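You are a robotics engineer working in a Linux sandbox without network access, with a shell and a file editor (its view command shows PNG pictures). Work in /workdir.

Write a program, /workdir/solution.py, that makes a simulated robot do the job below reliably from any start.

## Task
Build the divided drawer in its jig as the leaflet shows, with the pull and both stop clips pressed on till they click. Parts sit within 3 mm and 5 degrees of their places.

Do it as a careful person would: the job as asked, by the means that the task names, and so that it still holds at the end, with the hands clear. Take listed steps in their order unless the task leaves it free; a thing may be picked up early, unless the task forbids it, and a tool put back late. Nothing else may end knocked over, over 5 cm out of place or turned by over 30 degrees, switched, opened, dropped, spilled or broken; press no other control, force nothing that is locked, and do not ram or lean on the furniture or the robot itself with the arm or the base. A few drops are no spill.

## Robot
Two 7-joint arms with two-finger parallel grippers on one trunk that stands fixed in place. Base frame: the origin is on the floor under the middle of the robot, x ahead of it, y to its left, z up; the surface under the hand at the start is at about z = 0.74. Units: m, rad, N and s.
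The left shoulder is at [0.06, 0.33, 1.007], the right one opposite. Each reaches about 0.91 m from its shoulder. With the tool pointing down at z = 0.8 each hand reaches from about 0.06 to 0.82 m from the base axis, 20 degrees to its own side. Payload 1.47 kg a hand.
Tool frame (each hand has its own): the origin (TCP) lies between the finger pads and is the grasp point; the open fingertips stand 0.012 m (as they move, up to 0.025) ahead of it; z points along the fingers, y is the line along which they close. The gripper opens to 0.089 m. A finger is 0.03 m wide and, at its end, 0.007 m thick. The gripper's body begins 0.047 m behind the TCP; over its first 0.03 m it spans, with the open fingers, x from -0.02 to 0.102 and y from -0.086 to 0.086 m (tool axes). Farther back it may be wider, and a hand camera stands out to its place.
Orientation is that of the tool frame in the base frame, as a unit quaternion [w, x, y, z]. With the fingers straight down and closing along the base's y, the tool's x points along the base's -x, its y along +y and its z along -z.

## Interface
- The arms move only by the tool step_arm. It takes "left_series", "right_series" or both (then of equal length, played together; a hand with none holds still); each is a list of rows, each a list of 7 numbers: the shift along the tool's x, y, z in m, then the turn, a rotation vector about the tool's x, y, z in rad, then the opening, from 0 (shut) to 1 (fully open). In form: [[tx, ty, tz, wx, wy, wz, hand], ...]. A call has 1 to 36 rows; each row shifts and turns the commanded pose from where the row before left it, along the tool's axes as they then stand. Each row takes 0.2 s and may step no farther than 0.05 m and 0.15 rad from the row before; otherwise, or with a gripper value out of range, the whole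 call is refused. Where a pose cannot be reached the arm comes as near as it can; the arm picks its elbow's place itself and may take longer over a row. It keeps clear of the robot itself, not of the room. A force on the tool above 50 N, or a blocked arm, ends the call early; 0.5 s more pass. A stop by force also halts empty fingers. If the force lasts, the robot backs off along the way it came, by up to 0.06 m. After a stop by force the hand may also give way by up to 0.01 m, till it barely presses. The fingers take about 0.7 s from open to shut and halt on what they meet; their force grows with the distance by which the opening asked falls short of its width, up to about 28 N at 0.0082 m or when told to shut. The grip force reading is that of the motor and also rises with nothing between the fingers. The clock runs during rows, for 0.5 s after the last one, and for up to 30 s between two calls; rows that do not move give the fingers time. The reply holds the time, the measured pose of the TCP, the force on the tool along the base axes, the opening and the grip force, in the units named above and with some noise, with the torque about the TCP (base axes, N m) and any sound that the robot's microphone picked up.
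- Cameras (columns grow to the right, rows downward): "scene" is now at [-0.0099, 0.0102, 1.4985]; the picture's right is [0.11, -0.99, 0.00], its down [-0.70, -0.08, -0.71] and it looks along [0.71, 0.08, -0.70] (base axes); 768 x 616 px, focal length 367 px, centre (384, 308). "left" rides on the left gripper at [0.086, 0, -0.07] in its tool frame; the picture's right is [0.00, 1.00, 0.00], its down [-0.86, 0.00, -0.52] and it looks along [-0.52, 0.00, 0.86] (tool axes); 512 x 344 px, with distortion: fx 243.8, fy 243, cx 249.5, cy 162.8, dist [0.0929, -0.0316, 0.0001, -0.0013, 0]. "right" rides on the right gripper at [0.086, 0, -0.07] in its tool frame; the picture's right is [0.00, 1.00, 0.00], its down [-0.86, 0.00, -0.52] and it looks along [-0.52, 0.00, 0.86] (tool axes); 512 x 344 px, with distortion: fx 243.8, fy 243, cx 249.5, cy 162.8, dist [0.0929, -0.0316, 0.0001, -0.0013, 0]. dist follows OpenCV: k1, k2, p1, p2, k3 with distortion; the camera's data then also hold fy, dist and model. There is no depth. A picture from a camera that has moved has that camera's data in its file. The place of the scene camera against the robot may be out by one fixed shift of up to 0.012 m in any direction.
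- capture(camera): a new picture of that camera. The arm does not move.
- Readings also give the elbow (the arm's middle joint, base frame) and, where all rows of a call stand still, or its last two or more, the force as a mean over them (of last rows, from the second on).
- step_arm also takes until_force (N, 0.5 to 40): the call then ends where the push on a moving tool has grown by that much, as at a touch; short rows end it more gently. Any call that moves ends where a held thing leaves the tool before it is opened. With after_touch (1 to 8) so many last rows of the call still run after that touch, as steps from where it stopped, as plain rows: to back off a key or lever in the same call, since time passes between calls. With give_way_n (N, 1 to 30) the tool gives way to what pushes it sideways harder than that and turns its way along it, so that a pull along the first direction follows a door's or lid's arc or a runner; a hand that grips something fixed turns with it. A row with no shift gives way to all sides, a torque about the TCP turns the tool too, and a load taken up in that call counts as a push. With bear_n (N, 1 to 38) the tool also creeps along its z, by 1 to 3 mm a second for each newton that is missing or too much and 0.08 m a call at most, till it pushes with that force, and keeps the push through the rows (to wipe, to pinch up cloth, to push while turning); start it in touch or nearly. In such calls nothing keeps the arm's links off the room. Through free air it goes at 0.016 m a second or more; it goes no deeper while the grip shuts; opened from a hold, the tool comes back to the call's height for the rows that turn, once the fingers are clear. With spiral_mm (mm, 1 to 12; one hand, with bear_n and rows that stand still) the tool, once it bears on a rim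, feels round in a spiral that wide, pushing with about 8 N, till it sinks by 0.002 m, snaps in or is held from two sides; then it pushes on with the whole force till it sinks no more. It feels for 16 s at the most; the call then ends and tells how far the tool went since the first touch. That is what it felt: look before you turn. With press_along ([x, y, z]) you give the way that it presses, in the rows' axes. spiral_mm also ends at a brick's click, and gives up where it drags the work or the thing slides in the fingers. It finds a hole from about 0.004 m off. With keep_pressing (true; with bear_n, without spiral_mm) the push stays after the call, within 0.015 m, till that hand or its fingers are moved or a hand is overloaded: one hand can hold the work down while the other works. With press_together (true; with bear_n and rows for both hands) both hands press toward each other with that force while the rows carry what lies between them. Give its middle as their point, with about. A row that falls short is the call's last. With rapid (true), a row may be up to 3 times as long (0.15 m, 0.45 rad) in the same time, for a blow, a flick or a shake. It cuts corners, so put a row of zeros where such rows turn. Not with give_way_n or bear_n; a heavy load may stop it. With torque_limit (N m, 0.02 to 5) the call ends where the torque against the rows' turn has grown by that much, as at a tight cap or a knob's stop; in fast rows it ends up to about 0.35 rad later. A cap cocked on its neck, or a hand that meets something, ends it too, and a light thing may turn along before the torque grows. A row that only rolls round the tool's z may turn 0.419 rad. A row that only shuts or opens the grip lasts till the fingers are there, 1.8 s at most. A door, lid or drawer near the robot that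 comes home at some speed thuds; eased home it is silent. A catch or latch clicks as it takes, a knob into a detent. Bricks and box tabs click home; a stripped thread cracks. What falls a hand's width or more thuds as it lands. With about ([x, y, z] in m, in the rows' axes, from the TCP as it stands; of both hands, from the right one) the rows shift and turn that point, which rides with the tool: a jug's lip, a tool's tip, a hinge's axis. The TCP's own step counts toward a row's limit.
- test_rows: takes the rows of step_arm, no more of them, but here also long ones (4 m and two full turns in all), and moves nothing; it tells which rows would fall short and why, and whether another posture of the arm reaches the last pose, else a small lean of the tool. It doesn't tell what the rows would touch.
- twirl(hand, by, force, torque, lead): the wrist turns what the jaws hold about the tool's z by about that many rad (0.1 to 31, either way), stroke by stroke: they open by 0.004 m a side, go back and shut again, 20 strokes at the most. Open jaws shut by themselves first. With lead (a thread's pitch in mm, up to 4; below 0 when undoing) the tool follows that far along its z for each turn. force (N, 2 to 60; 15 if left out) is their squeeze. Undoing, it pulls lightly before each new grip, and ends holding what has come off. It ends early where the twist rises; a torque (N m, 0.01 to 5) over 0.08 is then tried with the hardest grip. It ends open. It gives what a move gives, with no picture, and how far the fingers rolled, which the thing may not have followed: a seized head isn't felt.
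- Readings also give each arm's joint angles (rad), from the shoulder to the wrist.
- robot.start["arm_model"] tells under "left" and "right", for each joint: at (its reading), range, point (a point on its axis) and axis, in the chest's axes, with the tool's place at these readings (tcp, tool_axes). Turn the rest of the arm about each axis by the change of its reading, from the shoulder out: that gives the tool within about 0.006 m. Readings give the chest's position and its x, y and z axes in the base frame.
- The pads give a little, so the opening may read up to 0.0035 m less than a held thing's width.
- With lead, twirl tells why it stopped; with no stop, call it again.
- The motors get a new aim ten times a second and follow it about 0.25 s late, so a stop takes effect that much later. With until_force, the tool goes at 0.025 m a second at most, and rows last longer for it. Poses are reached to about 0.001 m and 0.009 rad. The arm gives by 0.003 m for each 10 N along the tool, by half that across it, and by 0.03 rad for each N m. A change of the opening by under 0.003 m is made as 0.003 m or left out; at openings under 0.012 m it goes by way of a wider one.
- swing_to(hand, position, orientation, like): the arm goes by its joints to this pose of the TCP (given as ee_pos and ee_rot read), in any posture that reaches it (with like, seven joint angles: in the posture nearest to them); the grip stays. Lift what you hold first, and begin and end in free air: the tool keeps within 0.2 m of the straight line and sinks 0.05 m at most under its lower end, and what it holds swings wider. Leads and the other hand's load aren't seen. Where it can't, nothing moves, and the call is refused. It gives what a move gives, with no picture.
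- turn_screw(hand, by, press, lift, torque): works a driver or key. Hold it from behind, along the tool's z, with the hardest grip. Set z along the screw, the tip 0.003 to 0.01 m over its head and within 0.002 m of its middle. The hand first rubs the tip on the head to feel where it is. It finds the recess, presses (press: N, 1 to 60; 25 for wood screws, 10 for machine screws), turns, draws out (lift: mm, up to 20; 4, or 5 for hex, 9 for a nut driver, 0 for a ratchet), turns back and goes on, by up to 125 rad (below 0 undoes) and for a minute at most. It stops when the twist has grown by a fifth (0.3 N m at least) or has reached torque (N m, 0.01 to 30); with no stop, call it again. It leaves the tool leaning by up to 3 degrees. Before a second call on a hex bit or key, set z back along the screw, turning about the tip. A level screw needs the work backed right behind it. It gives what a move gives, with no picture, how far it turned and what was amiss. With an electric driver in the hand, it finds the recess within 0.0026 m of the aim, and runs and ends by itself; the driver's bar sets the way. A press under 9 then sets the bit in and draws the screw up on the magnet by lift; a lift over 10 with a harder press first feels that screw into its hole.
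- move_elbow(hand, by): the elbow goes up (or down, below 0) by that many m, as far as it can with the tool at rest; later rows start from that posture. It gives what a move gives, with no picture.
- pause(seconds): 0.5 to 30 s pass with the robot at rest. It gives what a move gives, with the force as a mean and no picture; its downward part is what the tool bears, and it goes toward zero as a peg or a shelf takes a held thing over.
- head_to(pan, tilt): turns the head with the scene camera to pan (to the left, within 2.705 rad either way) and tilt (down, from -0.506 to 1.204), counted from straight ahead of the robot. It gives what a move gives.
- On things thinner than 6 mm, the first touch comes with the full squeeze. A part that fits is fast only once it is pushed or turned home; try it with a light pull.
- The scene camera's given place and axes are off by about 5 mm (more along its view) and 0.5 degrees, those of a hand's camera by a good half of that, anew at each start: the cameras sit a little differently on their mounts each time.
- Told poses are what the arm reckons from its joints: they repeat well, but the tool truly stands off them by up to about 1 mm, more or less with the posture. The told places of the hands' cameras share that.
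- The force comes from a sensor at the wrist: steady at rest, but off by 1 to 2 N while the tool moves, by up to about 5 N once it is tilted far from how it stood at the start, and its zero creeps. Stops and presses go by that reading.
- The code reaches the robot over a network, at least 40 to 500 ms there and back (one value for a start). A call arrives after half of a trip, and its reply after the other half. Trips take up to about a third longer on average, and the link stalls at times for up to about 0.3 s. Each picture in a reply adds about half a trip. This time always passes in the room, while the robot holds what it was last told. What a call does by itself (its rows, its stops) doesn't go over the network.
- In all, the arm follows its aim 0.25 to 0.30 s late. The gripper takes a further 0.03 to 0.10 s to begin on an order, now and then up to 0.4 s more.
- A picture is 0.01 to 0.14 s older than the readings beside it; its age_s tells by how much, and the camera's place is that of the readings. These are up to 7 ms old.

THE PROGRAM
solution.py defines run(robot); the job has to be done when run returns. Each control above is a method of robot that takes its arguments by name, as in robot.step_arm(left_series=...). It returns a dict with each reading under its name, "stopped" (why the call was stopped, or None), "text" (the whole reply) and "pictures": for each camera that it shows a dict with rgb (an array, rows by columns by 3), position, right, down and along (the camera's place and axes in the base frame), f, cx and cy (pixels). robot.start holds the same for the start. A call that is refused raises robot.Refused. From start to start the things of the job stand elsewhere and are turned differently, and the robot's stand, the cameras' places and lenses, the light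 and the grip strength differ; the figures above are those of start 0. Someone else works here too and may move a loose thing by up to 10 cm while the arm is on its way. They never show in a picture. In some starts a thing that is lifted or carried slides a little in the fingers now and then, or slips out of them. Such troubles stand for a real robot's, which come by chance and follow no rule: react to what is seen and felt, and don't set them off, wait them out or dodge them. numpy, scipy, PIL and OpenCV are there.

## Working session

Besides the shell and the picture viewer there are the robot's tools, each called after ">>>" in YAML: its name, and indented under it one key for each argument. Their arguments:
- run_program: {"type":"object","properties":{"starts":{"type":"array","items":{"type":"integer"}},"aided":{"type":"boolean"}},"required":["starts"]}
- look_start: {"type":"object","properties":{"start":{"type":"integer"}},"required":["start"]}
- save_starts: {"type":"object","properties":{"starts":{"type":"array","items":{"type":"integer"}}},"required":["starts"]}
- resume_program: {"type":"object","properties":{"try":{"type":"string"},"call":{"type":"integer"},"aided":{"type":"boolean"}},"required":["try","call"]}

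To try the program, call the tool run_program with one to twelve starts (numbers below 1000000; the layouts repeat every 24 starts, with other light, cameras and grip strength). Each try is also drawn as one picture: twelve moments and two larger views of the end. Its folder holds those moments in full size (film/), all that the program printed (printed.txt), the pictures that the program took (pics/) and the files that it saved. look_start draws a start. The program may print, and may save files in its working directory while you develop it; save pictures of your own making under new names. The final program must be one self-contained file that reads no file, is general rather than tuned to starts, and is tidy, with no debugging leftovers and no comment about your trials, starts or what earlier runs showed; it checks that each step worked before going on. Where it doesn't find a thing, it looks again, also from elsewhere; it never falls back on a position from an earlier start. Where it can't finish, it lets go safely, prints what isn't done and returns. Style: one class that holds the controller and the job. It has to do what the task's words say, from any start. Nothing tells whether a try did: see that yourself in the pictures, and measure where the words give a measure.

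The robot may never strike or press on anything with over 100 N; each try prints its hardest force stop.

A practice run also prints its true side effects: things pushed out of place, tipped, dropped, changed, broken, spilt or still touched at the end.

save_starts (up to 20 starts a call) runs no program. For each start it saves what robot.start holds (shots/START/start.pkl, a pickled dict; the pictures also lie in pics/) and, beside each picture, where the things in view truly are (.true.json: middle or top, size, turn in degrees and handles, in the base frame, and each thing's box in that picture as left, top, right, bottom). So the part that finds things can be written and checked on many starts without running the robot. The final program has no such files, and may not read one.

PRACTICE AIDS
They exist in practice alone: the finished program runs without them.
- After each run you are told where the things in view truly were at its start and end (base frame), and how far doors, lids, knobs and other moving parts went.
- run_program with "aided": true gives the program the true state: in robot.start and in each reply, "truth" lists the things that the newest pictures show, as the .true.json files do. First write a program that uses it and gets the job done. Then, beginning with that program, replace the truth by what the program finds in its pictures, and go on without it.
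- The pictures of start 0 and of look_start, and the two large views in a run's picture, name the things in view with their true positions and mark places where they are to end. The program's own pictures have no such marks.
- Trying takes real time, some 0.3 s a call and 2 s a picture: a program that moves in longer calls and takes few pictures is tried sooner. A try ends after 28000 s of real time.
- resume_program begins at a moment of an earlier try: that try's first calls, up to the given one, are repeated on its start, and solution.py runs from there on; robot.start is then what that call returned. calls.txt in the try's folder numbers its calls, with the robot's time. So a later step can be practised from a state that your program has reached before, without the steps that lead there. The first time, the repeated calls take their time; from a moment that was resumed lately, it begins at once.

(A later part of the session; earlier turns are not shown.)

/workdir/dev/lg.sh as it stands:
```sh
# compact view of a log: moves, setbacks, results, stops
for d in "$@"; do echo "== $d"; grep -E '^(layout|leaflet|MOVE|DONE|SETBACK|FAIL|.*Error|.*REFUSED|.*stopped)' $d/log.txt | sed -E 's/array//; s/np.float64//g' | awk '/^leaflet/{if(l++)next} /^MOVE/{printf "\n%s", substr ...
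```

```bash
cd /workdir; cat src/c_arm.py src/d_move.py src/e_plan.py
```

```text
    # ------------------------------------------------------------------ kinematics

    def read_arm(self, hand):
        start = self.robot.start
        model = start["arm_model"][hand]
        chest = shift(*start["chest position"])
        chest[:3, :3] = np.transpose(start["chest axes"])
        tool = shift(*model["tcp"])
        tool[:3, :3] = Rotation.from_matrix(np.transpose(model["tool_axes"])).as_matrix()
        tool = chest @ tool
        points, axes = carry(chest, np.array(model["point"])), np.array(model["axis"]) @ chest[:3, :3].T
        wrist = carry(inv(tool), points)[4]
        return Record(at=np.array(model["at"]), limits=np.transpose(model["range"]) + [[0.09], [-0.09]], tool=tool,
                      points=points, axes=axes / norm(axes, axis=1, keepdims=True), shoulder=points[0],
                      length=-wrist[2], offset=norm(wrist[:2]),
                      span=norm(points[3] - points[0]) + norm(points[4] - points[3]) - 0.011)

    def forward(self, hand, joints):
        """The tool's pose, and a point on each joint's axis and its direction."""
        arm = self.arms[hand]
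        spin, offset, points, axes = np.eye(3), np.zeros(3), np.empty((7, 3)), np.empty((7, 3))
        for k in range(7):
            points[k], axes[k] = spin @ arm.points[k] + offset, spin @ arm.axes[k]
            spin = spin @ cv2.Rodrigues(arm.axes[k] * (joints[k] - arm.at[k]))[0]
            offset = points[k] - spin @ arm.points[k]
        whole = shift(*offset)
        whole[:3, :3] = spin
        return whole @ arm.tool, points, axes

    def slack(self, hand, tool):
        """How much farther the arm could comfortably stretch."""
        arm = self.arms[hand]
        flange = tool[:3, 3] - arm.length * tool[:3, 2] - arm.shoulder
        ahead = flange @ tool[:3, 2]
        return arm.span - np.hypot(ahead, norm(flange - ahead * tool[:3, 2]) - arm.offset)

    def solve(self, hand, tool, seed=None):
        """Joint angles for a pose with the elbow as upright as may be, or None."""
        arm = self.arms[hand]
        low, high = arm.limits
        if self.slack(hand, tool) < -0.003:
            return None
        if seed is None:
            flange = tool[:3, 3] - arm.length * tool[:3, 2] - arm.shoulder
            seed = np.array([-np.arctan2(flange[1], flange[0]), 0.3, 0, 1.5, 0, 1, 0])
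            rest = inv(self.forward(hand, seed)[0]) @ tool
            seed[6] = -np.arctan2(rest[1, 0] - rest[0, 1], rest[0, 0] + rest[1, 1])
        joints = np.clip(seed, low, high)
        for _ in range(60):
            now, points, axes = self.forward(hand, joints)
            error = np.r_[tool[:3, 3] - now[:3, 3], 0.3 * rotation_vector(tool @ inv(now)), -0.003 * joints[2]]
            slopes = np.vstack([np.cross(axes, now[:3, 3] - points).T, 0.3 * axes.T, 0.003 * np.eye(7)[2]])
            for _ in range(2):
                step = np.linalg.solve(slopes.T @ slopes + 1e-5 * np.eye(7), slopes.T @ error)
                slopes[:, ((joints <= low) & (step < 0)) | ((joints >= high) & (step > 0))] = 0
            joints = np.clip(joints + step / max(1, np.abs(step).max() / 0.3), low, high)
            if np.abs(step).max() < 0.002:
                break
        easy = abs(joints[2]) < 0.9 and abs(joints[4]) < 2.2 and -1.4 < joints[5] < 2.4
        return joints if easy and norm(error[:6]) < MM else None

    # ------------------------------------------------------------------ motion

    def held(self, hand):
        return next((part for part in self.parts if part.hand == hand), None)

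    def load(self, hand):
        """Points on the hand and on what it holds, in the tool's frame."""
        part = self.held(hand)
        points = self.hand_skin(self.width(hand))
        return points if part is None else np.vstack([points, carry(part.grip, self.shapes[part.kind].skin)])

    def glide(self, hand, pose=None, opening=None, pace=0.015, rest=0, **options):
        """Moves the tool in a straight line, then waits `rest` rows. Returns why it stopped early, if it did."""
        start = self.aim[hand]
        pose = start if pose is None else pose
        if opening is not None:
            self.opening[hand] = opening
        grip = min(self.opening[hand] / FULL_OPENING, 1.0)
        way, spin = (pose - start)[:3, 3], rotation_vector(inv(start) @ pose)
        count = max(1, int(np.ceil(max(norm(way) / pace, norm(spin) / 0.08) - 1e-6)))
        rows = [np.r_[way @ (start @ twist(spin * k / count))[:3, :3] / count, spin / count, grip].tolist()
                for k in range(count)] + [[0.0] * 6 + [grip]] * rest
        for first in range(0, len(rows), 36):
            self.now = self.robot.step_arm(**{hand + "_series": rows[first:first + 36]}, **options)
            self.clicks += any(sound in str(self.now.get("heard")) for sound in ("snap", "click"))
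            if self.now["stopped"]:
                self.aim[hand] = self.tool(hand)
                return self.now["stopped"]
        self.aim[hand] = pose
        return None

    def lift(self, hand, height, **options):
        return self.glide(hand, shift(z=height) @ self.aim[hand], **options)

    def settle(self, hand, pose):
        """Brings the measured pose as near to this one as the arm's steps allow."""
        self.glide(hand, pose, rest=2)
        for _ in range(3):
            tool = self.tool(hand)
            way = np.round(0.92 * (pose - tool)[:3, 3] / MM) * MM
            spin = np.round(0.92 * rotation_vector(pose @ inv(tool)) / TURN_STEP) * TURN_STEP
            if not (way.any() or spin.any()):
                break
            aim = twist(spin) @ self.aim[hand]
            aim[:3, 3] = self.aim[hand][:3, 3] + way
            self.glide(hand, aim, rest=2)

    def route(self, hand, start, end, points, things, splits=2):
        """Postures to swing through from one posture to another, clear of all things, or None."""
        path = np.linspace(start, end, int(np.abs(end - start).max() / 0.06) + 3)
        tools = np.array([self.forward(hand, joints)[0] for joints in path])
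        places = tools[:, :3, 3]
        astray = norm(places - np.linspace(places[0], places[-1], len(path)), axis=1).max()
        margin = np.clip(min(self.gaps(carry(tool, points), things).min() for tool in tools[[0, -1]]) - 0.003, MM, 0.02)
        if astray < 0.15 and places[:, 2].min() > places[[0, -1], 2].min() - 0.035 and all(
                self.is_clear(hand, joints, tool, points, things, margin) for joints, tool in zip(path, tools)):
            return [end]
        for up, back in ((0.03, 0), (0.08, 0.03), (0.08, 0.1), (0.16, 0.08), (0.16, 0.18)) if splits else ():
            middle = tools[len(path) // 2].copy()
            middle[:3, 3] = (places[0] + places[-1] + 2 * middle[:3, 3]) / 4 + [-back, 0, 0]
            middle[2, 3] = places[[0, -1], 2].max() + up
            between = self.solve(hand, middle, path[len(path) // 2])
            if between is not None and self.is_clear(hand, between, middle, points, things, 0.025):
                first = self.route(hand, start, between, points, things, splits - 1)
                second = first and self.route(hand, between, end, points, things, splits - 1)
                if second:
                    return first + second
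        return None

    def swing(self, hand, pose, seed=None):
        """Takes the tool to a pose in free air, by the joints."""
        end = self.solve(hand, pose, seed)
        route = None if end is None else self.route(hand, self.joints(hand), end, self.load(hand), self.things())
        if route is None:
            raise Setback(f"the {hand} arm finds no free way")
        for joints in route:
            goal = pose if joints is end else self.forward(hand, joints)[0]
            x, y, z, w = Rotation.from_matrix(goal[:3, :3]).as_quat().tolist()
            self.now = self.robot.swing_to(hand=hand, position=goal[:3, 3].tolist(), orientation=[w, x, y, z],
                                           like=joints.tolist())
            self.aim[hand] = self.tool(hand) if self.now["stopped"] else goal
            if self.now["stopped"]:
                raise Setback(f"the {hand} arm was stopped on its way")

    def rise(self, hand):
        top = self.overhead(hand, self.aim[hand], self.load(hand))
        if norm((top - self.aim[hand])[:3, 3]) > 0.004:
            self.glide(hand, top)

    def travel(self, hand, pose, seed=None, opening=None):
        """Up, across and down to a pose, with the other arm out of the way."""
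        self.park(HANDS[hand == "left"])
        near = norm((pose - self.aim[hand])[:3, 3]) < 0.02 and norm(rotation_vector(inv(pose) @ self.aim[hand])) < 0.25
        if not near:
            self.rise(hand)
            self.swing(hand, self.overhead(hand, pose, self.load(hand)), seed)
        if self.glide(hand, pose, opening, rest=1):
            raise Setback(f"the {hand} arm was stopped on its way down")

    def park(self, hand):
        """Draws an arm back beside its shoulder, out of the other's way and out of the head's view."""
        side = 1 if hand == "left" else -1
        pose = shift(*self.arms[hand].shoulder + [0.14, 0.22 * side, 0.045]) @ turn("z", 20 * side) @ turn("x", 180)
        if norm((pose - self.aim[hand])[:3, 3]) > 0.01:
            self.rise(hand)
            self.swing(hand, pose)

    # ------------------------------------------------------------------ planning

    def overhead(self, hand, tool, points):
        """A pose above the tool's, drawn in till it can be reached, that clears a whole drawer."""
        lowest = carry(tool, points)[:, 2].min()
        pose = shift(z=max(0.0, self.bench + 0.105 - lowest)) @ tool
        inward = (self.arms[hand].shoulder - pose[:3, 3]) * [1, 1, 0]
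        while self.slack(hand, pose) < 0 and norm(pose[:3, 3] - tool[:3, 3]) < 0.3:
            pose = shift(*inward / norm(inward) * 0.005) @ pose
        return pose

    def site(self, part, pose, things, rise=0.035, cost=0.0, slant=0, rest=None):
        """A pose at which a part is to be taken up or, if it has a `rest` to come to, let go."""
        itself = [] if rest is not None else [Record(name=part.name, kind=part.kind, pose=pose)]
        return Record(part=part, pose=pose, rest=rest, others=things, things=things + itself, rise=rise, cost=cost,
                      slant=slant, known={})

    def access(self, hand, grasp, site):
        """Joint angles at a site, if the hand can come down to it and go up again, loaded or not."""
        key = hand, id(grasp)
        if key not in site.known:
            site.known[key] = self.try_access(hand, grasp, site), grasp
        return site.known[key][0]

    def try_access(self, hand, grasp, site):
        tool = site.pose @ (grasp.approach if site.rest is None else grasp.pose)
        above = shift(z=site.rise) @ tool
        if min(self.slack(hand, tool), self.slack(hand, above)) < 0:
            return None
        opened, shut = self.hand_skin(grasp.opening), self.hand_skin(grasp.width)
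        if (self.gaps(carry(tool, opened), site.things, 0.002).min() < 0.0018
                or self.gaps(carry(tool, shut), site.others, 0.002).min() < 0.0012):
            return None
        joints = self.solve(hand, tool)
        if joints is None or not self.is_clear(hand, joints, tool, opened, site.things, 0.0018):
            return None
        loaded = np.vstack([opened, carry(inv(grasp.pose), self.shapes[site.part.kind].skin)])
        top = self.overhead(hand, above, loaded)
        raised = self.solve(hand, top, joints)
        if raised is None or np.abs(raised - joints).max() > 0.9:
            return None
        for share in (0.3, 0.6, 1):
            pose = shift(*(top - above)[:3, 3] * share) @ above
            if not self.is_clear(hand, raised, pose, loaded, site.others, 0.005):
                return None
        return joints

    def grasp_pose(self, facing, lean, offset, top, depth, width):
        """A tool pose with the camera toward `facing` and the pads `depth` below `top`, their middle at `offset`."""
        angle, tip = np.radians(abs(lean)), self.fingertip(width)
        corner = tip * np.sin(angle) - 0.0156 * np.cos(angle)
        middle = corner + (min(0.0312 * np.cos(angle), depth / np.tan(angle + 1e-9)) - depth * np.tan(angle)) / 2
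        height = top - depth + tip * np.cos(angle) + 0.0156 * np.sin(angle)
        return turn("z", facing) @ shift(offset - np.sign(lean) * middle, 0, height) @ turn("y", -lean) @ turn("x", 180)

    def grasps(self, part, pose):
        """Ways to take a part that rests at this pose, the easiest first."""
        level = shift(*pose[:3, 3]) @ turn("z", heading(pose))
        outline = carry(inv(level) @ pose, self.shapes[part.kind].skin)
        top, leans, skews = outline[:, 2].max(), (0, 10, 20, 30, 40, 45), (0, -15, 15, -25, 25)
        # Each kind: facing, spare opening, depths (mm), leans, offsets (mm), skews, and whether it suits the drawer.
        if part.kind in PANELS:
            kinds = [(0, 16, (31, 21), leans, (0, 20, 40, 60, 88), (0,), True)]
        elif part.kind == "clip" and pose[2, 2] > 0.9:
            kinds = [(90, 12, (12.2,), leans, (0,), (0,), True), (0, 12, (11,), leans, (0, 8), (0,), False)]
        elif part.kind == "clip":
            kinds = [(90, 12, (24, 19, 14), leans, (0,), (0, -20, 20), False),
                     (0, 8, (24.5, 13), leans, (0, 4, 8, 12), (0,), False)]
        else:
            depths = (30,) if part.kind == "bin" else (11.8,)
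            kinds = [(facing, 14, depths, leans + (55,), (0, 12, 24), skews, False) for facing in (0, 90)]
            kinds.append((90, 14, (26, 19), leans[:-1], (0,), (0,), True) if part.kind == "bin"
                         else (0, 14, depths, leans, (0,), (0,), True))
        found = []
        for facing, spare, depths, leans, offsets, skews, final in kinds:
            for depth in depths:
                between = outline[outline[:, 2] > top - depth * MM]
                low, high = between.min(0), between.max(0)
                length, width = (high - low)[[1, 0] if facing else [0, 1]]
                if part.kind == "bin" and final:
                    width = PARTITION
                base = inv(pose) @ level @ shift(*(low + high)[:2] / 2)
                for flip, lean, offset, skew in itertools.product((0, 180), leans, offsets, skews):
                    if offset * MM <= max(length / 2 - 0.012, 0.012):
                        held = base @ self.grasp_pose(facing + flip, lean, -offset * MM, top, depth * MM, width)
                        cost = lean / 40 + offset / 40 + (depths[0] - depth) / 12 + abs(skew) / 10 - spare / 10
                        found.append(Record(pose=held, approach=base @ turn("z", skew) @ inv(base) @ held, width=width,
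                                            opening=min(width + (spare + abs(skew) / 2) * MM, FULL_OPENING),
                                            cost=cost, final=final))
        return sorted(found, key=lambda grasp: grasp.cost)

    def righting_grasps(self, side):
        """Grasps on the ends of a fallen clip, from so far aside that the hand can stand it up."""
        width = self.shapes["clip"].size[0]
        poses = {slope: shift(0, side * 0.0042, 0.0083) @ turn("x", -side * slope) @ turn("z", side * 90)
                 @ turn("x", 180) @ shift(z=-self.fingertip(width)) for slope in (59, 64, 55)}
        return [Record(pose=pose, approach=pose, width=width, opening=width + 0.012, cost=abs(slope - 60) / 10)
                for slope, pose in poses.items()]

    def seats(self, part, things):
        """Sites at which the part may be let go in the drawer; a far wall may be set in aslant."""
        place, rise = self.jig.pose @ part.place, part.drop + 0.008
        seats = [self.site(part, place @ turn("z", flip), things, rise, rest=place @ turn("z", flip))
                 for flip in ((0, 180) if part.kind in SYMMETRIC else (0,))]
        if part.kind == "back":
            seats += [self.site(part, place @ shift(y=0.0072) @ turn("x", -slant) @ shift(y=-0.008), things, rise,
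                                1 + slant / 4, slant, place) for slant in range(4, 19, 2)]
        return seats

    def best_move(self, start, grasps, goals):
        """The cheapest choice of hand, grasp and goal that works at both ends."""
        best = None
        for grasp, goal in sorted(itertools.product(grasps, goals), key=lambda pair: pair[0].cost + pair[1].cost):
            if best and grasp.cost + goal.cost >= best.cost:
                break
            for hand in HANDS:
                if (start.known.get((hand, id(grasp)), [True])[0] is None or self.access(hand, grasp, goal) is None
                        or self.access(hand, grasp, start) is None):
                    continue
                ends = np.array([self.access(hand, grasp, site) for site in (start, goal)])
                cost = (grasp.cost + goal.cost + 0.1 * np.ptp(ends[:, 6]) + 0.5 * np.abs(ends[:, 2]).sum()
                        + 0.6 * np.maximum(1.1 - ends[:, 3], 0).sum() + 2 * np.maximum(ends[:, 3] - 2.7, 0).sum())
                if best is None or cost < best.cost:
                    best = Record(hand=hand, grasp=grasp, start=start, goal=goal, cost=cost, final=False)
        return best

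    def resting(self, kind, place, yaw, roll):
        """The pose of a part that touches the bench with its middle over a place."""
        shape = self.shapes[kind]
        pose = turn("z", yaw) @ turn("x", roll) @ shift(*-shape.middle)
        return shift(place[0], place[1], self.bench - carry(pose, shape.skin)[:, 2].min()) @ pose

    def free_places(self, part, things):
        """Places on the bare bench with room for the part: roomy ones between the arms first."""
        room = norm(self.shapes[part.kind].size[:2]) / 2
        places = np.c_[self.bare[:, :2], np.full(len(self.bare), self.bench + 0.004)]
        gaps = self.gaps(places, [thing for thing in things if thing.kind != "bench"], 0.13)
        spare = np.minimum(gaps, self.bare[:, 2]) - room
        between = (self.arms["left"].shoulder + self.arms["right"].shoulder)[:2] / 2 + [0.45, 0]
        chosen = []
        for k in np.argsort(norm(places[:, :2] - between, axis=1) - 3 * np.minimum(spare, 0.03) - 3 * gaps):
            if spare[k] > 0.01 and all(norm(places[k] - other) > 0.06 for other in chosen):
                chosen.append(places[k])
        return chosen[:24]

    def set_down(self, start, grasps, places, rolls, later, onward):
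        """A move to one of the places, such that `onward` finds a way on from there."""
        part = start.part
        grasps = list(itertools.islice(
            (grasp for grasp in grasps if any(self.access(hand, grasp, start) is not None for hand in HANDS)), 8))
        for place in places if grasps else []:
            goals = []
            for yaw in range(0, 360, 30):
                rest = self.resting(part.kind, place, yaw, rolls[0])
                then = onward(self.site(part, rest, later))
                goals += [self.site(part, self.resting(part.kind, place, yaw, roll), start.others, rest=rest,
                                    cost=then.cost + abs(roll - rolls[0]) / 15) for roll in rolls if then]
            move = self.best_move(start, grasps, goals)
            if move:
                return move
        return None

    def next_move(self, part, things, later=None):
        """The part's next move: into the drawer, or else to where it can go on from, now or among `later` things."""
        things, then = ([thing for thing in group if thing.name != part.name] for group in (things, later or things))
        start, seats = self.site(part, part.pose, things), self.seats(part, then)
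        finals = [grasp for grasp in self.grasps(part, np.eye(4)) if grasp.final]
        roll = np.degrees(np.arctan2(part.pose[2, 1], part.pose[2, 2]))
        upright = abs(roll) < 20
        move = upright and not later and self.best_move(start, finals, seats)
        if move:
            move.final = True
            return move
        places = self.free_places(part, things + then)
        grasps = self.grasps(part, part.pose) if upright else self.righting_grasps(np.sign(roll))
        rolls = (0,) if upright else np.sign(roll) * np.array([0, 20, 25])
        move = self.set_down(start, grasps, places, rolls, then, lambda site: self.best_move(site, finals, seats))
        if move or upright:
            return move
        return self.set_down(start, self.grasps(part, part.pose), places, (roll,), then, lambda site: next(
            (grasp for grasp in grasps for hand in HANDS if self.access(hand, grasp, site) is not None), None))

    def things_before(self, part):
        """The bench as it will be when a part's turn comes."""
        earlier = list(itertools.takewhile(lambda other: other is not part, self.parts))
        built = [Record(name=other.name, kind=other.kind, pose=self.jig.pose @ other.place) for other in earlier]
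        return built + [thing for thing in self.things() if all(thing is not other for other in earlier)]
```

```bash
cd /workdir; cat src/m_job.py dev/aided.py dev/harness.py dev/build.py
```

```text
    # ------------------------------------------------------------------ handling parts

    def take(self, part, move):
        """Picks the part up. Returns False, with nothing touched, if it does not lie as the move was planned."""
        hand, grasp, site = move.hand, move.grasp, move.start
        self.travel(hand, shift(z=site.rise) @ part.pose @ grasp.approach, self.access(hand, grasp, site), grasp.opening)
        self.look_at(part, hand)
        change = inv(site.pose @ grasp.approach) @ part.pose @ grasp.approach
        change = max(norm(change[:3, 3]) / 0.002, norm(rotation_vector(change)) / 0.05)
        if change > 6 or change > 1 and self.access(hand, grasp, self.site(part, part.pose, site.others)) is None:
            return False
        self.settle(hand, shift(z=site.rise) @ part.pose @ grasp.approach)
        above = self.aim[hand]
        blocked = self.lift(hand, -site.rise, pace=0.004, until_force=6)
        if not blocked:
            self.glide(hand, rest=1)
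            miss = inv(self.tool(hand)) @ part.pose @ grasp.approach
            self.glide(hand, opening=0, rest=2)
        if blocked or abs(self.width(hand) - grasp.width) > 0.0035:
            self.glide(hand, opening=grasp.opening, rest=1)
            self.glide(hand, above)
            raise Setback(f"the grasp on the {part.name} failed")
        part.grip = shift(miss[0, 3], 0, miss[2, 3]) @ twist(rotation_vector(miss) * [0, 1, 0]) @ inv(grasp.pose)
        part.hand = hand
        self.lift(hand, site.rise, pace=0.008)
        return True

    def bring(self, part, move, site):
        """Carries the held part to above a site, and sees how it sits in the fingers now."""
        hand = move.hand
        above = shift(z=site.rise) @ site.pose @ inv(part.grip)
        self.travel(hand, self.overhead(hand, shift(z=0.01) @ above, self.load(hand)), self.access(hand, move.grasp, site))
        self.check_hold(part, move)
        self.look_at_held(part)

    def check_hold(self, part, move):
        if abs(self.width(move.hand) - move.grasp.width) > 0.0035 + 0.2 * move.grasp.width:
            part.hand = part.pose = None
            raise Setback(f"the {part.name} slipped out of the fingers")

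    def let_go(self, part, move, rest):
        self.glide(move.hand, opening=move.grasp.opening, rest=2)
        part.hand, part.pose = None, rest
        self.lift(move.hand, 0.035, pace=0.01, rest=1)

    def put_down(self, part, move, site):
        """Sets the held part on the bench, feeling for it."""
        hand = move.hand
        self.bring(part, move, site)
        self.settle(hand, shift(z=0.012) @ site.pose @ inv(part.grip))
        self.lift(hand, -0.013, pace=0.001, until_force=3)
        self.let_go(part, move, site.pose if site.rest is None else site.rest)

    def hops(self, part, seat):
        """Small shifts of a seat at which to feel for the way in, the nearest first."""
        steps = sorted(itertools.product((0, 1, -1, 2, -2), repeat=2), key=lambda step: np.hypot(1.1 * step[0], step[1]))
        level = turn("z", heading(seat))
        return [shift(*level[:3, :2] @ step * MM) @ seat for step in steps]

    def insert(self, part, move):
        """Feels the held part into its seat and pushes it home. Returns whether it went in."""
        hand, entry = move.hand, 0.008
        for attempt in range(3):
            self.settle(hand, shift(z=part.drop + 0.005) @ move.goal.pose @ inv(part.grip))
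            self.check_hold(part, move)
            seat = self.look_at_seat(part, move.goal.pose)
            for hop in self.hops(part, seat)[:(5, 9, 21)[attempt]]:
                tool = hop @ inv(part.grip)
                self.settle(hand, shift(z=part.drop + 0.003) @ tool)
                above = self.aim[hand]
                if self.push_home(part, hand, tool):
                    return True
                self.glide(hand, above, pace=0.008)
        return False

    def push_home(self, part, hand, tool):
        def proud():
            return (self.tool(hand) - tool)[2, 3]
        self.lift(hand, -0.012, pace=0.001, until_force=3)
        if proud() > part.drop - 0.003:
            return False
        self.lift(hand, -proud() - 0.005, pace=0.001 if part.kind in PRESS_POINTS else 0.003, until_force=8)
        return proud() < 0.0025

    def press_on(self, part, hand):
        """Presses on a clip or the pull with shut fingertips, harder and harder till it clicks."""
        point = carry(part.pose, np.array([PRESS_POINTS[part.kind]]) * MM)[0]
        for extra in range(0, 30, 5):
            tool = self.aim[hand] @ turn("y", extra)
            tip = [-0.0156 * np.clip(tool[2, 0] / 0.08, -1, 1), 0, self.fingertip(0)]
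            tool[:3, 3] = point - tool[:3, :3] @ tip
            if min(self.slack(hand, tool), self.slack(hand, shift(z=0.012) @ tool)) > -0.002:
                break
        clicks = self.clicks
        self.glide(hand, shift(z=0.012) @ tool, opening=0, rest=2)
        self.settle(hand, shift(z=0.012) @ tool)
        above, unloaded = self.aim[hand], self.force(hand)
        self.lift(hand, -0.012, pace=0.002, until_force=4)
        for _ in range(12):
            if self.clicks > clicks or (self.force(hand) - unloaded)[2] > 39 or self.lift(hand, -0.003, pace=0.001):
                break
        self.glide(hand, above, pace=0.004)
        self.lift(hand, 0.01, rest=1)
        return self.clicks > clicks

    def make_move(self, part, move):
        if not self.take(part, move):
            return
        if not move.final:
            self.put_down(part, move, move.goal)
            return
        self.bring(part, move, move.goal)
        clicks = self.clicks
        if not self.insert(part, move):
            self.lift(move.hand, 0.005)
            self.put_down(part, move, move.start)
            raise Setback(f"the {part.name} did not go in")
        if move.goal.slant:
            self.set_upright(part, move)
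        self.let_go(part, move, move.goal.rest)
        fast = part.kind not in PRESS_POINTS or self.clicks > clicks or self.press_on(part, move.hand)
        part.done = self.is_seated(part, move.hand) and fast

    def set_upright(self, part, move):
        """Nudges a wall that was set in aslant upright, with the back of the near finger as the fingers open."""
        hand, start = move.hand, self.aim[move.hand]
        self.glide(hand, opening=move.grasp.width + 0.004, rest=1)
        outward = -move.goal.rest[:3, 1]
        axis = np.cross(outward, [0, 0, 1])
        way = 0.037 * np.radians(move.goal.slant) + 0.012
        for extra in range(0, 16):
            end = twist(axis * np.radians(extra)) @ start
            end[:3, 3] = start[:3, 3] + outward * (way - 0.025 * np.radians(extra)) + [0, 0, 0.003]
            if min(self.slack(hand, end), self.slack(hand, shift(z=0.035) @ end)) > -0.003:
                break
        self.glide(hand, opening=move.grasp.width + 0.024, rest=1)
        self.glide(hand, end, pace=0.002, until_force=4)
        move.grasp.opening = self.opening[hand]

    # ------------------------------------------------------------------ the job

    def fit(self, part):
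        """Moves a part on, by as many moves as it takes, till it sits in the drawer."""
        trouble = None
        for _ in range(14):
            try:
                if part.pose is None:
                    self.find(part)
                move = self.next_move(part, self.things())
                if move is None:
                    raise Setback(f"no hand gets at the {part.name}")
                self.make_move(part, move)
            except (Setback, self.robot.Refused) as setback:
                trouble = setback
                self.recover(part, setback)
            if part.done:
                return
        raise Setback(trouble or f"the {part.name} would not sit right")

    def clear_the_way(self):
        """Shifts beforehand the loose parts that the growing drawer would put out of reach."""
        for part in self.parts:
            if part.kind not in PANELS and part.pose is not None:
                later = self.things_before(part)
                for _ in range(3):
                    move = not self.next_move(part, later) and self.next_move(part, self.things(), later)
                    if not move:
                        break
                    self.make_move(part, move)

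import sys; sys.path.insert(0,'/workdir/dev')
from harness import *
import plan_test as PT
from survey_run import which
NAME={'front':'drawer front','back':'drawer back','side':'drawer side','short divider':'short divider','long divider':'long divider','bin':'drawer bin','pull':'edge pull','clip':'stop clip'}
class Aided(DrawerBuilder):
    def cap(s,c,tag):
        s.robot.tag=tag; r=s.robot.capture(camera=c); p=s.robot.pics[-1]
        p['world']=[(t.name,t.kind,t.pose,t.hand,getattr(t,'grip',None)) for t in s.fixtures+s.parts]; p['tool']=None if c=='scene' else s.tool(c)
        return r['truth']
    def near(s,part,truth,c):
        L=[t for t in truth if t['name']==NAME[part.kind]]
        t=min(L,key=lambda t:norm(t['centre']-c)) if L else None
        return t
    def centre(s,part,pose): return carry(pose,s.shapes[part.kind].middle[None])[0]
    def from_truth(s,part,t,like):
        T=turn('z',t['yaw']+(180 if part.kind in('back','side') else 0))@turn('x',t['tilt'] if part.kind=='clip' else 0)@shift(*-s.shapes[part.kind].middle)
        T=shift(*t['centre'])@T
        if part.kind in SYMMETRIC and T[2,2]>.9 and like is not None and T[:3,0]@like[:3,0]<0: T=T@turn('z',180)
        if part.kind not in PANELS and t['centre'][2]<.77: T=shift(z=s.bench-carry(T,s.shapes[part.kind].skin)[:,2].min())@T
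        return T
    def look_at(s,part,hand):
        c=s.centre(part,part.pose); t=s.near(part,s.cap(hand,'at '+part.name),c)
        log('   truth',t and (t['centre'],t['yaw'],t['tilt']),'expected',c*1e3,round(heading(part.pose)))
        if t is None or norm(t['centre']-c)>.12 : part.pose=None; raise Setback('not seen')
        part.pose=s.from_truth(part,t,part.pose)
    def find(s,part):
        for h in HANDS: s.park(h)
        L=[t for t in s.cap('scene','find '+part.name) if t['name']==NAME[part.kind]]
        L=[t for t in L if not any(o is not part and o.kind==part.kind and o.pose is not None and norm(s.centre(o,o.pose)-t['centre'])<.015 for o in s.parts)]
        log('   find',L)
        if not L or (L[0]['tilt']>10 and part.kind!='clip'): raise KeyError('lost')
        part.pose=s.from_truth(part,L[0],None)
    def look_at_held(s,part,tag='held '):
        T=s.tool(part.hand); c=s.centre(part,T@part.grip); t=s.near(part,s.cap(part.hand,tag+part.name),c)
        if t is None: log('   held not seen'); return
        d=(t['centre']-c)@T[:3,:3]; log('   held off',d*1e3,t['yaw'],t['tilt'],'exp',round(heading(T@part.grip),1))
        if norm(d)>.0018: part.grip=shift(d[0],0,d[2])@part.grip
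    def look_at_seat(s,part,seat):
        s.look_at_held(part,'seat '); return seat
    def is_seated(s,part,hand):
        c=s.centre(part,part.pose); t=s.near(part,s.cap(hand,'done '+part.name),c)
        log('DONE',part.name,t and (np.round((t['centre']-c)*1e3,1),t['yaw'],t['tilt']),'t%.0f'%s.now['time']); return True
    def recover(s,part,why):
        log('SETBACK',part.name,why); s.fails=getattr(s,'fails',0)+1
        if s.fails>3 or part.hand or 'no hand' in str(why): raise KeyError('give up')
    def make_move(s,part,move):
        log('MOVE',part.name,PT.describe(s,part,move)); DrawerBuilder.make_move(s,part,move)
LEAF={}
def begin(robot,st=None):
    R=Spy(robot)
    if st is None: st=which(robot)
    else: s0=pickle.load(open(f'/workdir/shots/{st}/start.pkl','rb')); R.start={**s0,**R.start}
    b=Aided(R); log('layout',st); PT.setup(b,PT.layout(st)); return R,b
def look_round(b):
    for h in HANDS: b.park(h)
    b.now=b.robot.head_to(pan=-0.1,tilt=0.85); T=b.cap('scene','parked')
    def leaf(T):
        for t in T:
            if t['name']=='drawer leaflet':
                log('leaflet',t['centre'],t['yaw']); [f for f in b.fixtures if f.kind=='leaflet'][0].pose=shift(*t['centre'][:2],.74)@turn('z',t['yaw'])@shift(y=-.0965)@turn('x',-29)
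    leaf(T); J=b.jig.pose
    def view(h,target,az,lean,dist,tag):
        for l in (lean,lean+10,lean+20,lean+30):
            T=turn('z',az)@turn('y',-l)@turn('x',180); along=T[:3,:3]@[-.5168,0,.8561]
            T[:3,3]=np.array(target)-dist*along-T[:3,:3]@[.086,0,-.07]
            if b.solve(h,T) is not None and b.is_clear(h,b.solve(h,T),T,b.load(h),b.things(),.02):
                try: b.travel(h,T)
                except (Setback,b.robot.Refused) as e: log('FAIL',tag,e); return
                b.glide(h,rest=1); leaf(b.cap(h,tag)); return
    for h,sg in(('right',-1),('left',1)):
        c=J[:3,3]+[0,0,.0137]; d=c-b.arms[h].shoulder; az=np.degrees(np.arctan2(d[1],d[0]))
        view(h,c,0,31,.26,'felt0')
        for w in(.05,.02): b.glide(h,opening=w,rest=2); b.cap(h,'w%d'%(w*1e3))
        b.glide(h,opening=FULL_OPENING,rest=2)
        view(h,c,-sg*70,20,.24,'felt1'); view(h,c,sg*45,35,.24,'felt2'); view(h,c+[-.03,0,0],az,0,.24,'felt3')
        view(h,c+[0,sg*.30,.03],0,31,.27,'rack')
def run(robot,only=None):
    R,b=begin(robot)
    try:
        look_round(b); b.clear_the_way()
        for p in b.parts: b.fit(p)
        for h in HANDS: b.park(h)
        b.cap('scene','end')
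    except Exception: log(traceback.format_exc()); print('ERR')
    R.save()
"""dev only: logs every call, keeps pictures, subclasses the builder"""
import sys,pickle,time,traceback,glob,os; sys.path.insert(0,'/workdir/dev')
import numpy as np, build, cv2
G=build.load(); globals().update({k:v for k,v in G.items() if not k.startswith('__')})
np.set_printoptions(precision=1,suppress=True,linewidth=200)
LOG=open('log.txt','a') if not os.getcwd().startswith('/workdir') or 'runs' in os.getcwd() else sys.stdout
def log(*a): print(*a,file=LOG,flush=True)
class Spy:
    def __init__(s,robot):
        s.r=robot; s.Refused=robot.Refused; s.start=dict(robot.start); s.pics=[]; s.now=robot.start; s.truth=robot.start.get('truth'); s.n=0; s.tag=''
    def __getattr__(s,name):
        def call(**kw):
            s.n+=1
            try: r=getattr(s.r,name)(**kw)
            except s.Refused as e: log(s.n,name,'REFUSED',e); raise
            if r.get('pictures') and r.get('truth') is not None: s.truth=r['truth']
            if name=='capture':
                c=kw['camera']; p=dict(r['pictures'][c]); p.update(cam=c,tag=s.tag,n=s.n,truth=r.get('truth'),now={k:v for k,v in s.now.items() if k not in('pictures','text','truth','arm_model')})
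                s.pics.append(p); log(s.n,'pic',len(s.pics)-1,c,s.tag)
            else:
                s.now=r; h=kw.get('hand') or ('left' if 'left_series' in kw else 'right')
                extra=[('STOP:touch' if 'as much as was asked' in l else l) for l in r['text'].split('\n') if l and not l.startswith(('left_','right_','time','chest','head','left joints','right joints'))]
                o={k:v for k,v in kw.items() if k not in('hand','left_series','right_series','position','orientation','like')}
                log(s.n,name[:5],h[0],len(kw.get(h+'_series',())),'t%.0f'%r['time'],np.array(r[h+'_ee_pos'])*1e3,'F',np.array(r.get(h+'_mean force',r[h+'_ft_force'])),'w%.1f'%(r[h+'_grip_width']*1e3),o or '',*extra)
            return r
        return call
    def save(s): pickle.dump(dict(pics=s.pics,start={k:v for k,v in s.start.items() if k!='pictures'}),open('pics.pkl','wb'))
import glob,sys
def source(): return ''.join(open(f).read() for f in sorted(glob.glob('/workdir/src/*.py')))
def load():
    g={'__name__':'drawer'}; src=source(); open('/workdir/dev/whole.py','w').write(src); exec(compile(src,'/workdir/dev/whole.py','exec'),g); return g
```

```bash
cd /workdir; for d in runs/015_start13 runs/015_start18 runs/015_start3; do echo == $d; tail -n 14 $d/log.txt | cut -c1-260; done
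```

```text
== runs/015_start13
Traceback (most recent call last):
  File "/workdir/dev/aided.py", line 81, in run
    look_round(b); b.clear_the_way()
    ~~~~~~~~~~^^^
  File "/workdir/dev/aided.py", line 56, in look_round
    for h in HANDS: b.park(h)
                    ~~~~~~^^^
  File "/workdir/dev/whole.py", line 404, in park
    self.swing(hand, pose)
    ~~~~~~~~~~^^^^^^^^^^^^
  File "/workdir/dev/whole.py", line 373, in swing
    raise Setback(f"the {hand} arm finds no free way")
drawer.Setback: the left arm finds no free way

== runs/015_start18
During handling of the above exception, another exception occurred:

Traceback (most recent call last):
  File "/workdir/dev/aided.py", line 82, in run
    for p in b.parts: b.fit(p)
                      ~~~~~^^^
  File "/workdir/dev/whole.py", line 748, in fit
    self.recover(part, setback)
    ~~~~~~~~~~~~^^^^^^^^^^^^^^^
  File "/workdir/dev/aided.py", line 46, in recover
    if s.fails>3 or part.hand or 'no hand' in str(why): raise KeyError('give up')
                                                        ^^^^^^^^^^^^^^^^^^^^^^^^^
KeyError: 'give up'

== runs/015_start3
During handling of the above exception, another exception occurred:

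Traceback (most recent call last):
  File "/workdir/dev/aided.py", line 82, in run
    for p in b.parts: b.fit(p)
                      ~~~~~^^^
  File "/workdir/dev/whole.py", line 748, in fit
    self.recover(part, setback)
    ~~~~~~~~~~~~^^^^^^^^^^^^^^^
  File "/workdir/dev/aided.py", line 46, in recover
    if s.fails>3 or part.hand or 'no hand' in str(why): raise KeyError('give up')
                                                        ^^^^^^^^^^^^^^^^^^^^^^^^^
KeyError: 'give up'
```

```bash
cd /workdir; bash dev/lg.sh runs/015_start18 runs/015_start3 runs/015_start9; grep -n -B22 -m1 SETBACK runs/015_start18/log.txt | cut -c1-200; grep -n -B12 -m1 SETBACK runs/015_start3/log.txt | cut -c1-200
```

```text
== runs/015_start18
 | layout 18 | leaflet [0.957, -0.015, 0.873] -83.0
back L45o32s8 => (([0., 0., 0.]), -90.0, 0) t122
front L0 => (([-0.,  0.,  0.]), -90.0, 0) t155
left side R0 => (([ 0. , -0. , -0.2]), 0.0, 0) t199
right side R0 => (([ 0. ,  1. , -0.2]), -180.0, 0) t237
right short divider R0 => (([0. , 0.5, 0.3]), 0.0, 0) t270
left short divider L10 => (([ 0. , -0.5,  0.3]), 0.0, 0) t313
far long divider R20 | 203 swing r 0 t340 [676.5  42.  907.6] F [ 1.3 -1.3  0.1] w0.0  stopped (right hand): the held thing left the tool; the commanded pose is now the measured one | SETBACK far long divider the right a

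== runs/015_start3
 | layout 3 | leaflet [0.788, -0.055, 0.873] -85.0
back L0 => (([ 0., -0.,  0.]), -90.0, 0) t117
front L0 => (([ 0., -0.,  0.]), -90.0, 0) t149
left side R0 => (([ 0. ,  1. , -0.2]), 0.0, 0) t185
right side R0 => (([ 0. , -0. , -0.2]), 180.0, 0) t219
right short divider L0 => (([ 0. , -0.5,  0.3]), 0.0, 0) t260
left short divider L0 => (([1. , 0.5, 0.3]), 0.0, 0) t292
far long divider L0 => (([ 0.5, -0. ,  0.3]), -90.0, 0) t325
near long divider L0 => (([ 0.5, -0. ,  0.3]), -90.0, 0) t359
green bin R0 | 246 step_ r 5 t378 [ 530.4 -391.9  871.3] F [ 0.4 -0.2  0.2] w0.0  stopped in row 4 (right hand): the held thing left the tool; the commanded pose is now the measured one => (([   8.8, -513.7,  -13.7]), 24
yellow bin R0 => (([ 0.8, -0. ,  0.3]), 90.0, 0) t431
blue bin R0 => (([ 0.8, -0.3,  0.3]), 90.0, 0) t468
pull R0 => (([-0.3, -0. ,  0. ]), -90.0, 0) t520
left clip R45>45w14@143,-249 | 348 swing_to REFUSED it found no way there; nothing moved | SETBACK left clip it found no way there; nothing moved |     if s.fails>3 or part.hand or 'no hand' in str(why): raise KeyError('

== runs/015_start9
 | layout 9 | leaflet [1.005, -0.027, 0.873] -106.0
back L40o13s18 => (([1., 0., 0.]), -90.0, 2) t124
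front L0 => (([0., 0., 0.]), -90.0, 0) t159
left side R20 => (([ 0. ,  1. , -0.2]), 0.0, 0) t200
right side R0 => (([ 1. ,  0. , -0.2]), 180.0, 0) t236
right short divider R0 => (([0. , 0.5, 0.3]), 0.0, 0) t272
left short divider L10 => (([1. , 0.5, 0.3]), 0.0, 0) t314
far long divider R45 => (([0.5, 0. , 0.3]), 90.0, 0) t361
near long divider L20 => (([0.5, 0. , 0.3]), -90.0, 0) t406
green bin R40 => (([1.8, 0.3, 0.3]), 90.0, 0) t452
yellow bin R20 => (([0.8, 0. , 0.3]), -90.0, 0) t489
blue bin R55skew>55w50@-198,59
blue bin R10 => (([ 0.8, -0.3,  0.3]), -90.0, 0) t561
pull R0 => (([-0.2,  0. ,  0. ]), -90.0, 0) t616
left clip R0>0w14@-200,69
left clip L60>-39w24@-222,70
left clip L30 => (([0., 0., 0.]), 90.0, 0) t737
right clip R60>-39w24@-200,48
right clip R20 => (([ 0., -1.,  0.]), -90.0, 0) t834

223-185 step_ l 12 t304 [658.2 -76.5 844.5] F [ 0.3  0.7 -0.3] w8.0 {'until_force': 3}
224-186 step_ l 20 t309 [658.2 -76.5 792.1] F [-0.4  0.5  0.8] w8.0 {'until_force': 8} STOP:touch
225-187 step_ l 3 t311 [658.1 -76.4 792.1] F [ 0.1  0.2 -0. ] w23.9 
226-188 step_ l 5 t313 [658.1 -76.5 827.1] F [0.3 0.3 0. ] w23.9 
227-189 pic 37 left done left short divider
228-DONE left short divider (array([ 0. , -0.5,  0.3]), 0.0, 0) t313
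229-MOVE far long divider R20
230-190 step_ l 4 t315 [657.3 -76.3 871.7] F [ 0.1  0.3 -0.5] w23.9 
231-191 swing l 0 t317 [ 492.1  344.3 1082. ] F [0.  0.3 0.2] w23.9 
232-192 swing l 0 t320 [ 200.1  550.2 1052.3] F [0.2 0.1 0.1] w23.9 
233-193 swing r 0 t322 [ 508.1 -314.6 1082. ] F [ 0.2  0.3 -0.2] w23.9 
234-194 swing r 0 t326 [647.7 146.6 873.9] F [ 0.   0.1 -0.1] w23.9 
235-195 step_ r 5 t328 [647.1 147.9 819.4] F [ 0.3  0.  -0.3] w23.9 
236-196 pic 38 right at far long divider
237-   truth ([0.65, 0.148, 0.765], 0.0, 0) expected [650. 148. 765.] 0
238-197 step_ r 3 t330 [646.9 148.4 819. ] F [ 0.1  0.1 -0.2] w23.9 
239-198 step_ r 9 t332 [647.5 147.6 783.5] F [ 0.2  0.1 -0.1] w23.9 {'until_force': 6}
240-199 step_ r 2 t333 [647.5 147.7 783.8] F [ 0.1  0.2 -0. ] w23.9 
241-200 step_ r 3 t335 [647.4 147.7 783.7] F [ 0.1  0.2 -0. ] w8.0 
242-201 step_ r 5 t336 [647.6 148.1 818.2] F [ 0.   0.1 -0.8] w8.0 
243-202 step_ r 5 t338 [647.6 147.9 883.3] F [ 0.4  0.3 -1.2] w8.0 
244-203 swing r 0 t340 [676.5  42.  907.6] F [ 1.3 -1.3  0.1] w0.0  stopped (right hand): the held thing left the tool; the commanded pose is now the measured one
245:SETBACK far long divider the right arm was stopped on its way
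409-338 step_ r 1 t522 [363.1  30.8 869.1] F [0.4 0.2 0.4] w0.0 
410-339 swing r 0 t528 [ 378.7 -161.   872.9] F [-0.1  1.  -0.2] w0.0 
411-340 step_ r 5 t530 [ 378.5 -160.9  818. ] F [0.5 0.3 0.4] w22.1 
412-341 pic 63 right at left clip
413-   truth ([0.382, -0.155, 0.75], 70.0, 119) expected [ 382. -155.  750.] 70
414-342 step_ r 3 t531 [ 378.6 -161.   818. ] F [0.4 0.4 0.6] w22.1 
415-343 step_ r 9 t534 [ 378.7 -160.7  783.9] F [0.2 0.3 0.8] w22.1 {'until_force': 6}
416-344 step_ r 2 t535 [ 378.4 -160.7  783.9] F [0.1 0.4 0.8] w22.1 
417-345 step_ r 3 t536 [ 378.5 -160.7  783.9] F [0.1 0.4 0.8] w13.1 
418-346 step_ r 5 t538 [ 378.3 -161.2  817.9] F [-0.1  0.4  0.2] w13.1 
419-347 step_ r 5 t540 [ 378.1 -161.1  888.9] F [0.  0.7 0.7] w13.1 
420-348 swing_to REFUSED it found no way there; nothing moved
421:SETBACK left clip it found no way there; nothing moved
```

```bash
cd /workdir; ls runs/015_start18 runs/015_start18/film; cat runs/015_start18/printed.txt | tail -30 | cut -c1-250; grep -n -A14 -m1 'MOVE green' runs/015_start3/log.txt | cut -c1-200; grep -n -B3 -A6 'left the tool' runs/015_start3/log.txt | cut -c1-200
```

```text
runs/015_start18:
calls.txt
film
film.png
log.txt
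pics
pics.pkl
printed.txt
solution.py

runs/015_start18/film:
00_0s.png
01_21s.png
02_39s.png
03_61s.png
04_78s.png
05_107s.png
06_126s.png
07_160s.png
08_191s.png
09_243s.png
10_286s.png
11_340s.png
ERR
285:MOVE green bin R0
286-235 step_ l 4 t361 [428.2  29.9 870. ] F [-0.4 -0.3  0.2] w24.0 
287-236 swing l 0 t363 [ 375.8  340.7 1082.3] F [-0.5 -0.4  0.5] w24.0 
288-237 swing l 0 t365 [ 199.8  549.7 1052.3] F [-0.7 -0.4  0.2] w24.0 
289-238 swing r 0 t368 [ 530.6 -392.   870.1] F [ 0.5  0.  -0.1] w28.2 
290-239 step_ r 5 t369 [ 529.8 -392.3  817.3] F [0.4 0.8 0.2] w17.9 
291-240 pic 47 right at green bin
292-   truth ([0.53, -0.392, 0.762], 43.0, 0) expected [ 530. -392.  762.] 43
293-241 step_ r 3 t371 [ 529.9 -392.3  817.5] F [0.2 0.4 0.3] w17.9 
294-242 step_ r 9 t373 [ 530.1 -392.1  782.4] F [0.3 0.  0.1] w17.9 {'until_force': 6}
295-243 step_ r 2 t374 [ 530.1 -392.1  782.6] F [0.2 0.3 0.3] w17.9 
296-244 step_ r 3 t376 [ 530.1 -392.1  782.6] F [0.2 0.1 0.4] w3.8 
297-245 step_ r 5 t377 [ 530.  -391.9  817.2] F [ 0.  -0.2  0. ] w3.8 
298-246 step_ r 5 t378 [ 530.4 -391.9  871.3] F [ 0.4 -0.2  0.2] w0.0  stopped in row 4 (right hand): the held thing left the tool; the commanded pose is now the measured one
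299-247 swing r 0 t380 [522.3 118.6 887.4] F [0.6 0.3 0.5] w0.0 
295-243 step_ r 2 t374 [ 530.1 -392.1  782.6] F [0.2 0.3 0.3] w17.9 
296-244 step_ r 3 t376 [ 530.1 -392.1  782.6] F [0.2 0.1 0.4] w3.8 
297-245 step_ r 5 t377 [ 530.  -391.9  817.2] F [ 0.  -0.2  0. ] w3.8 
298:246 step_ r 5 t378 [ 530.4 -391.9  871.3] F [ 0.4 -0.2  0.2] w0.0  stopped in row 4 (right hand): the held thing left the tool; the commanded pose is now the measured one
299-247 swing r 0 t380 [522.3 118.6 887.4] F [0.6 0.3 0.5] w0.0 
300-248 step_ r 2 t381 [522.3 117.6 888. ] F [0.6 0.1 0.4] w0.0 
301-249 pic 48 right held green bin
302-   held off [  8.8 513.9 104.4] 24.0 0 exp 90.0
303-250 step_ r 8 t384 [513.5 118.  966.8] F [0.1 0.  0.8] w0.0 
304-251 pic 49 right seat green bin
```

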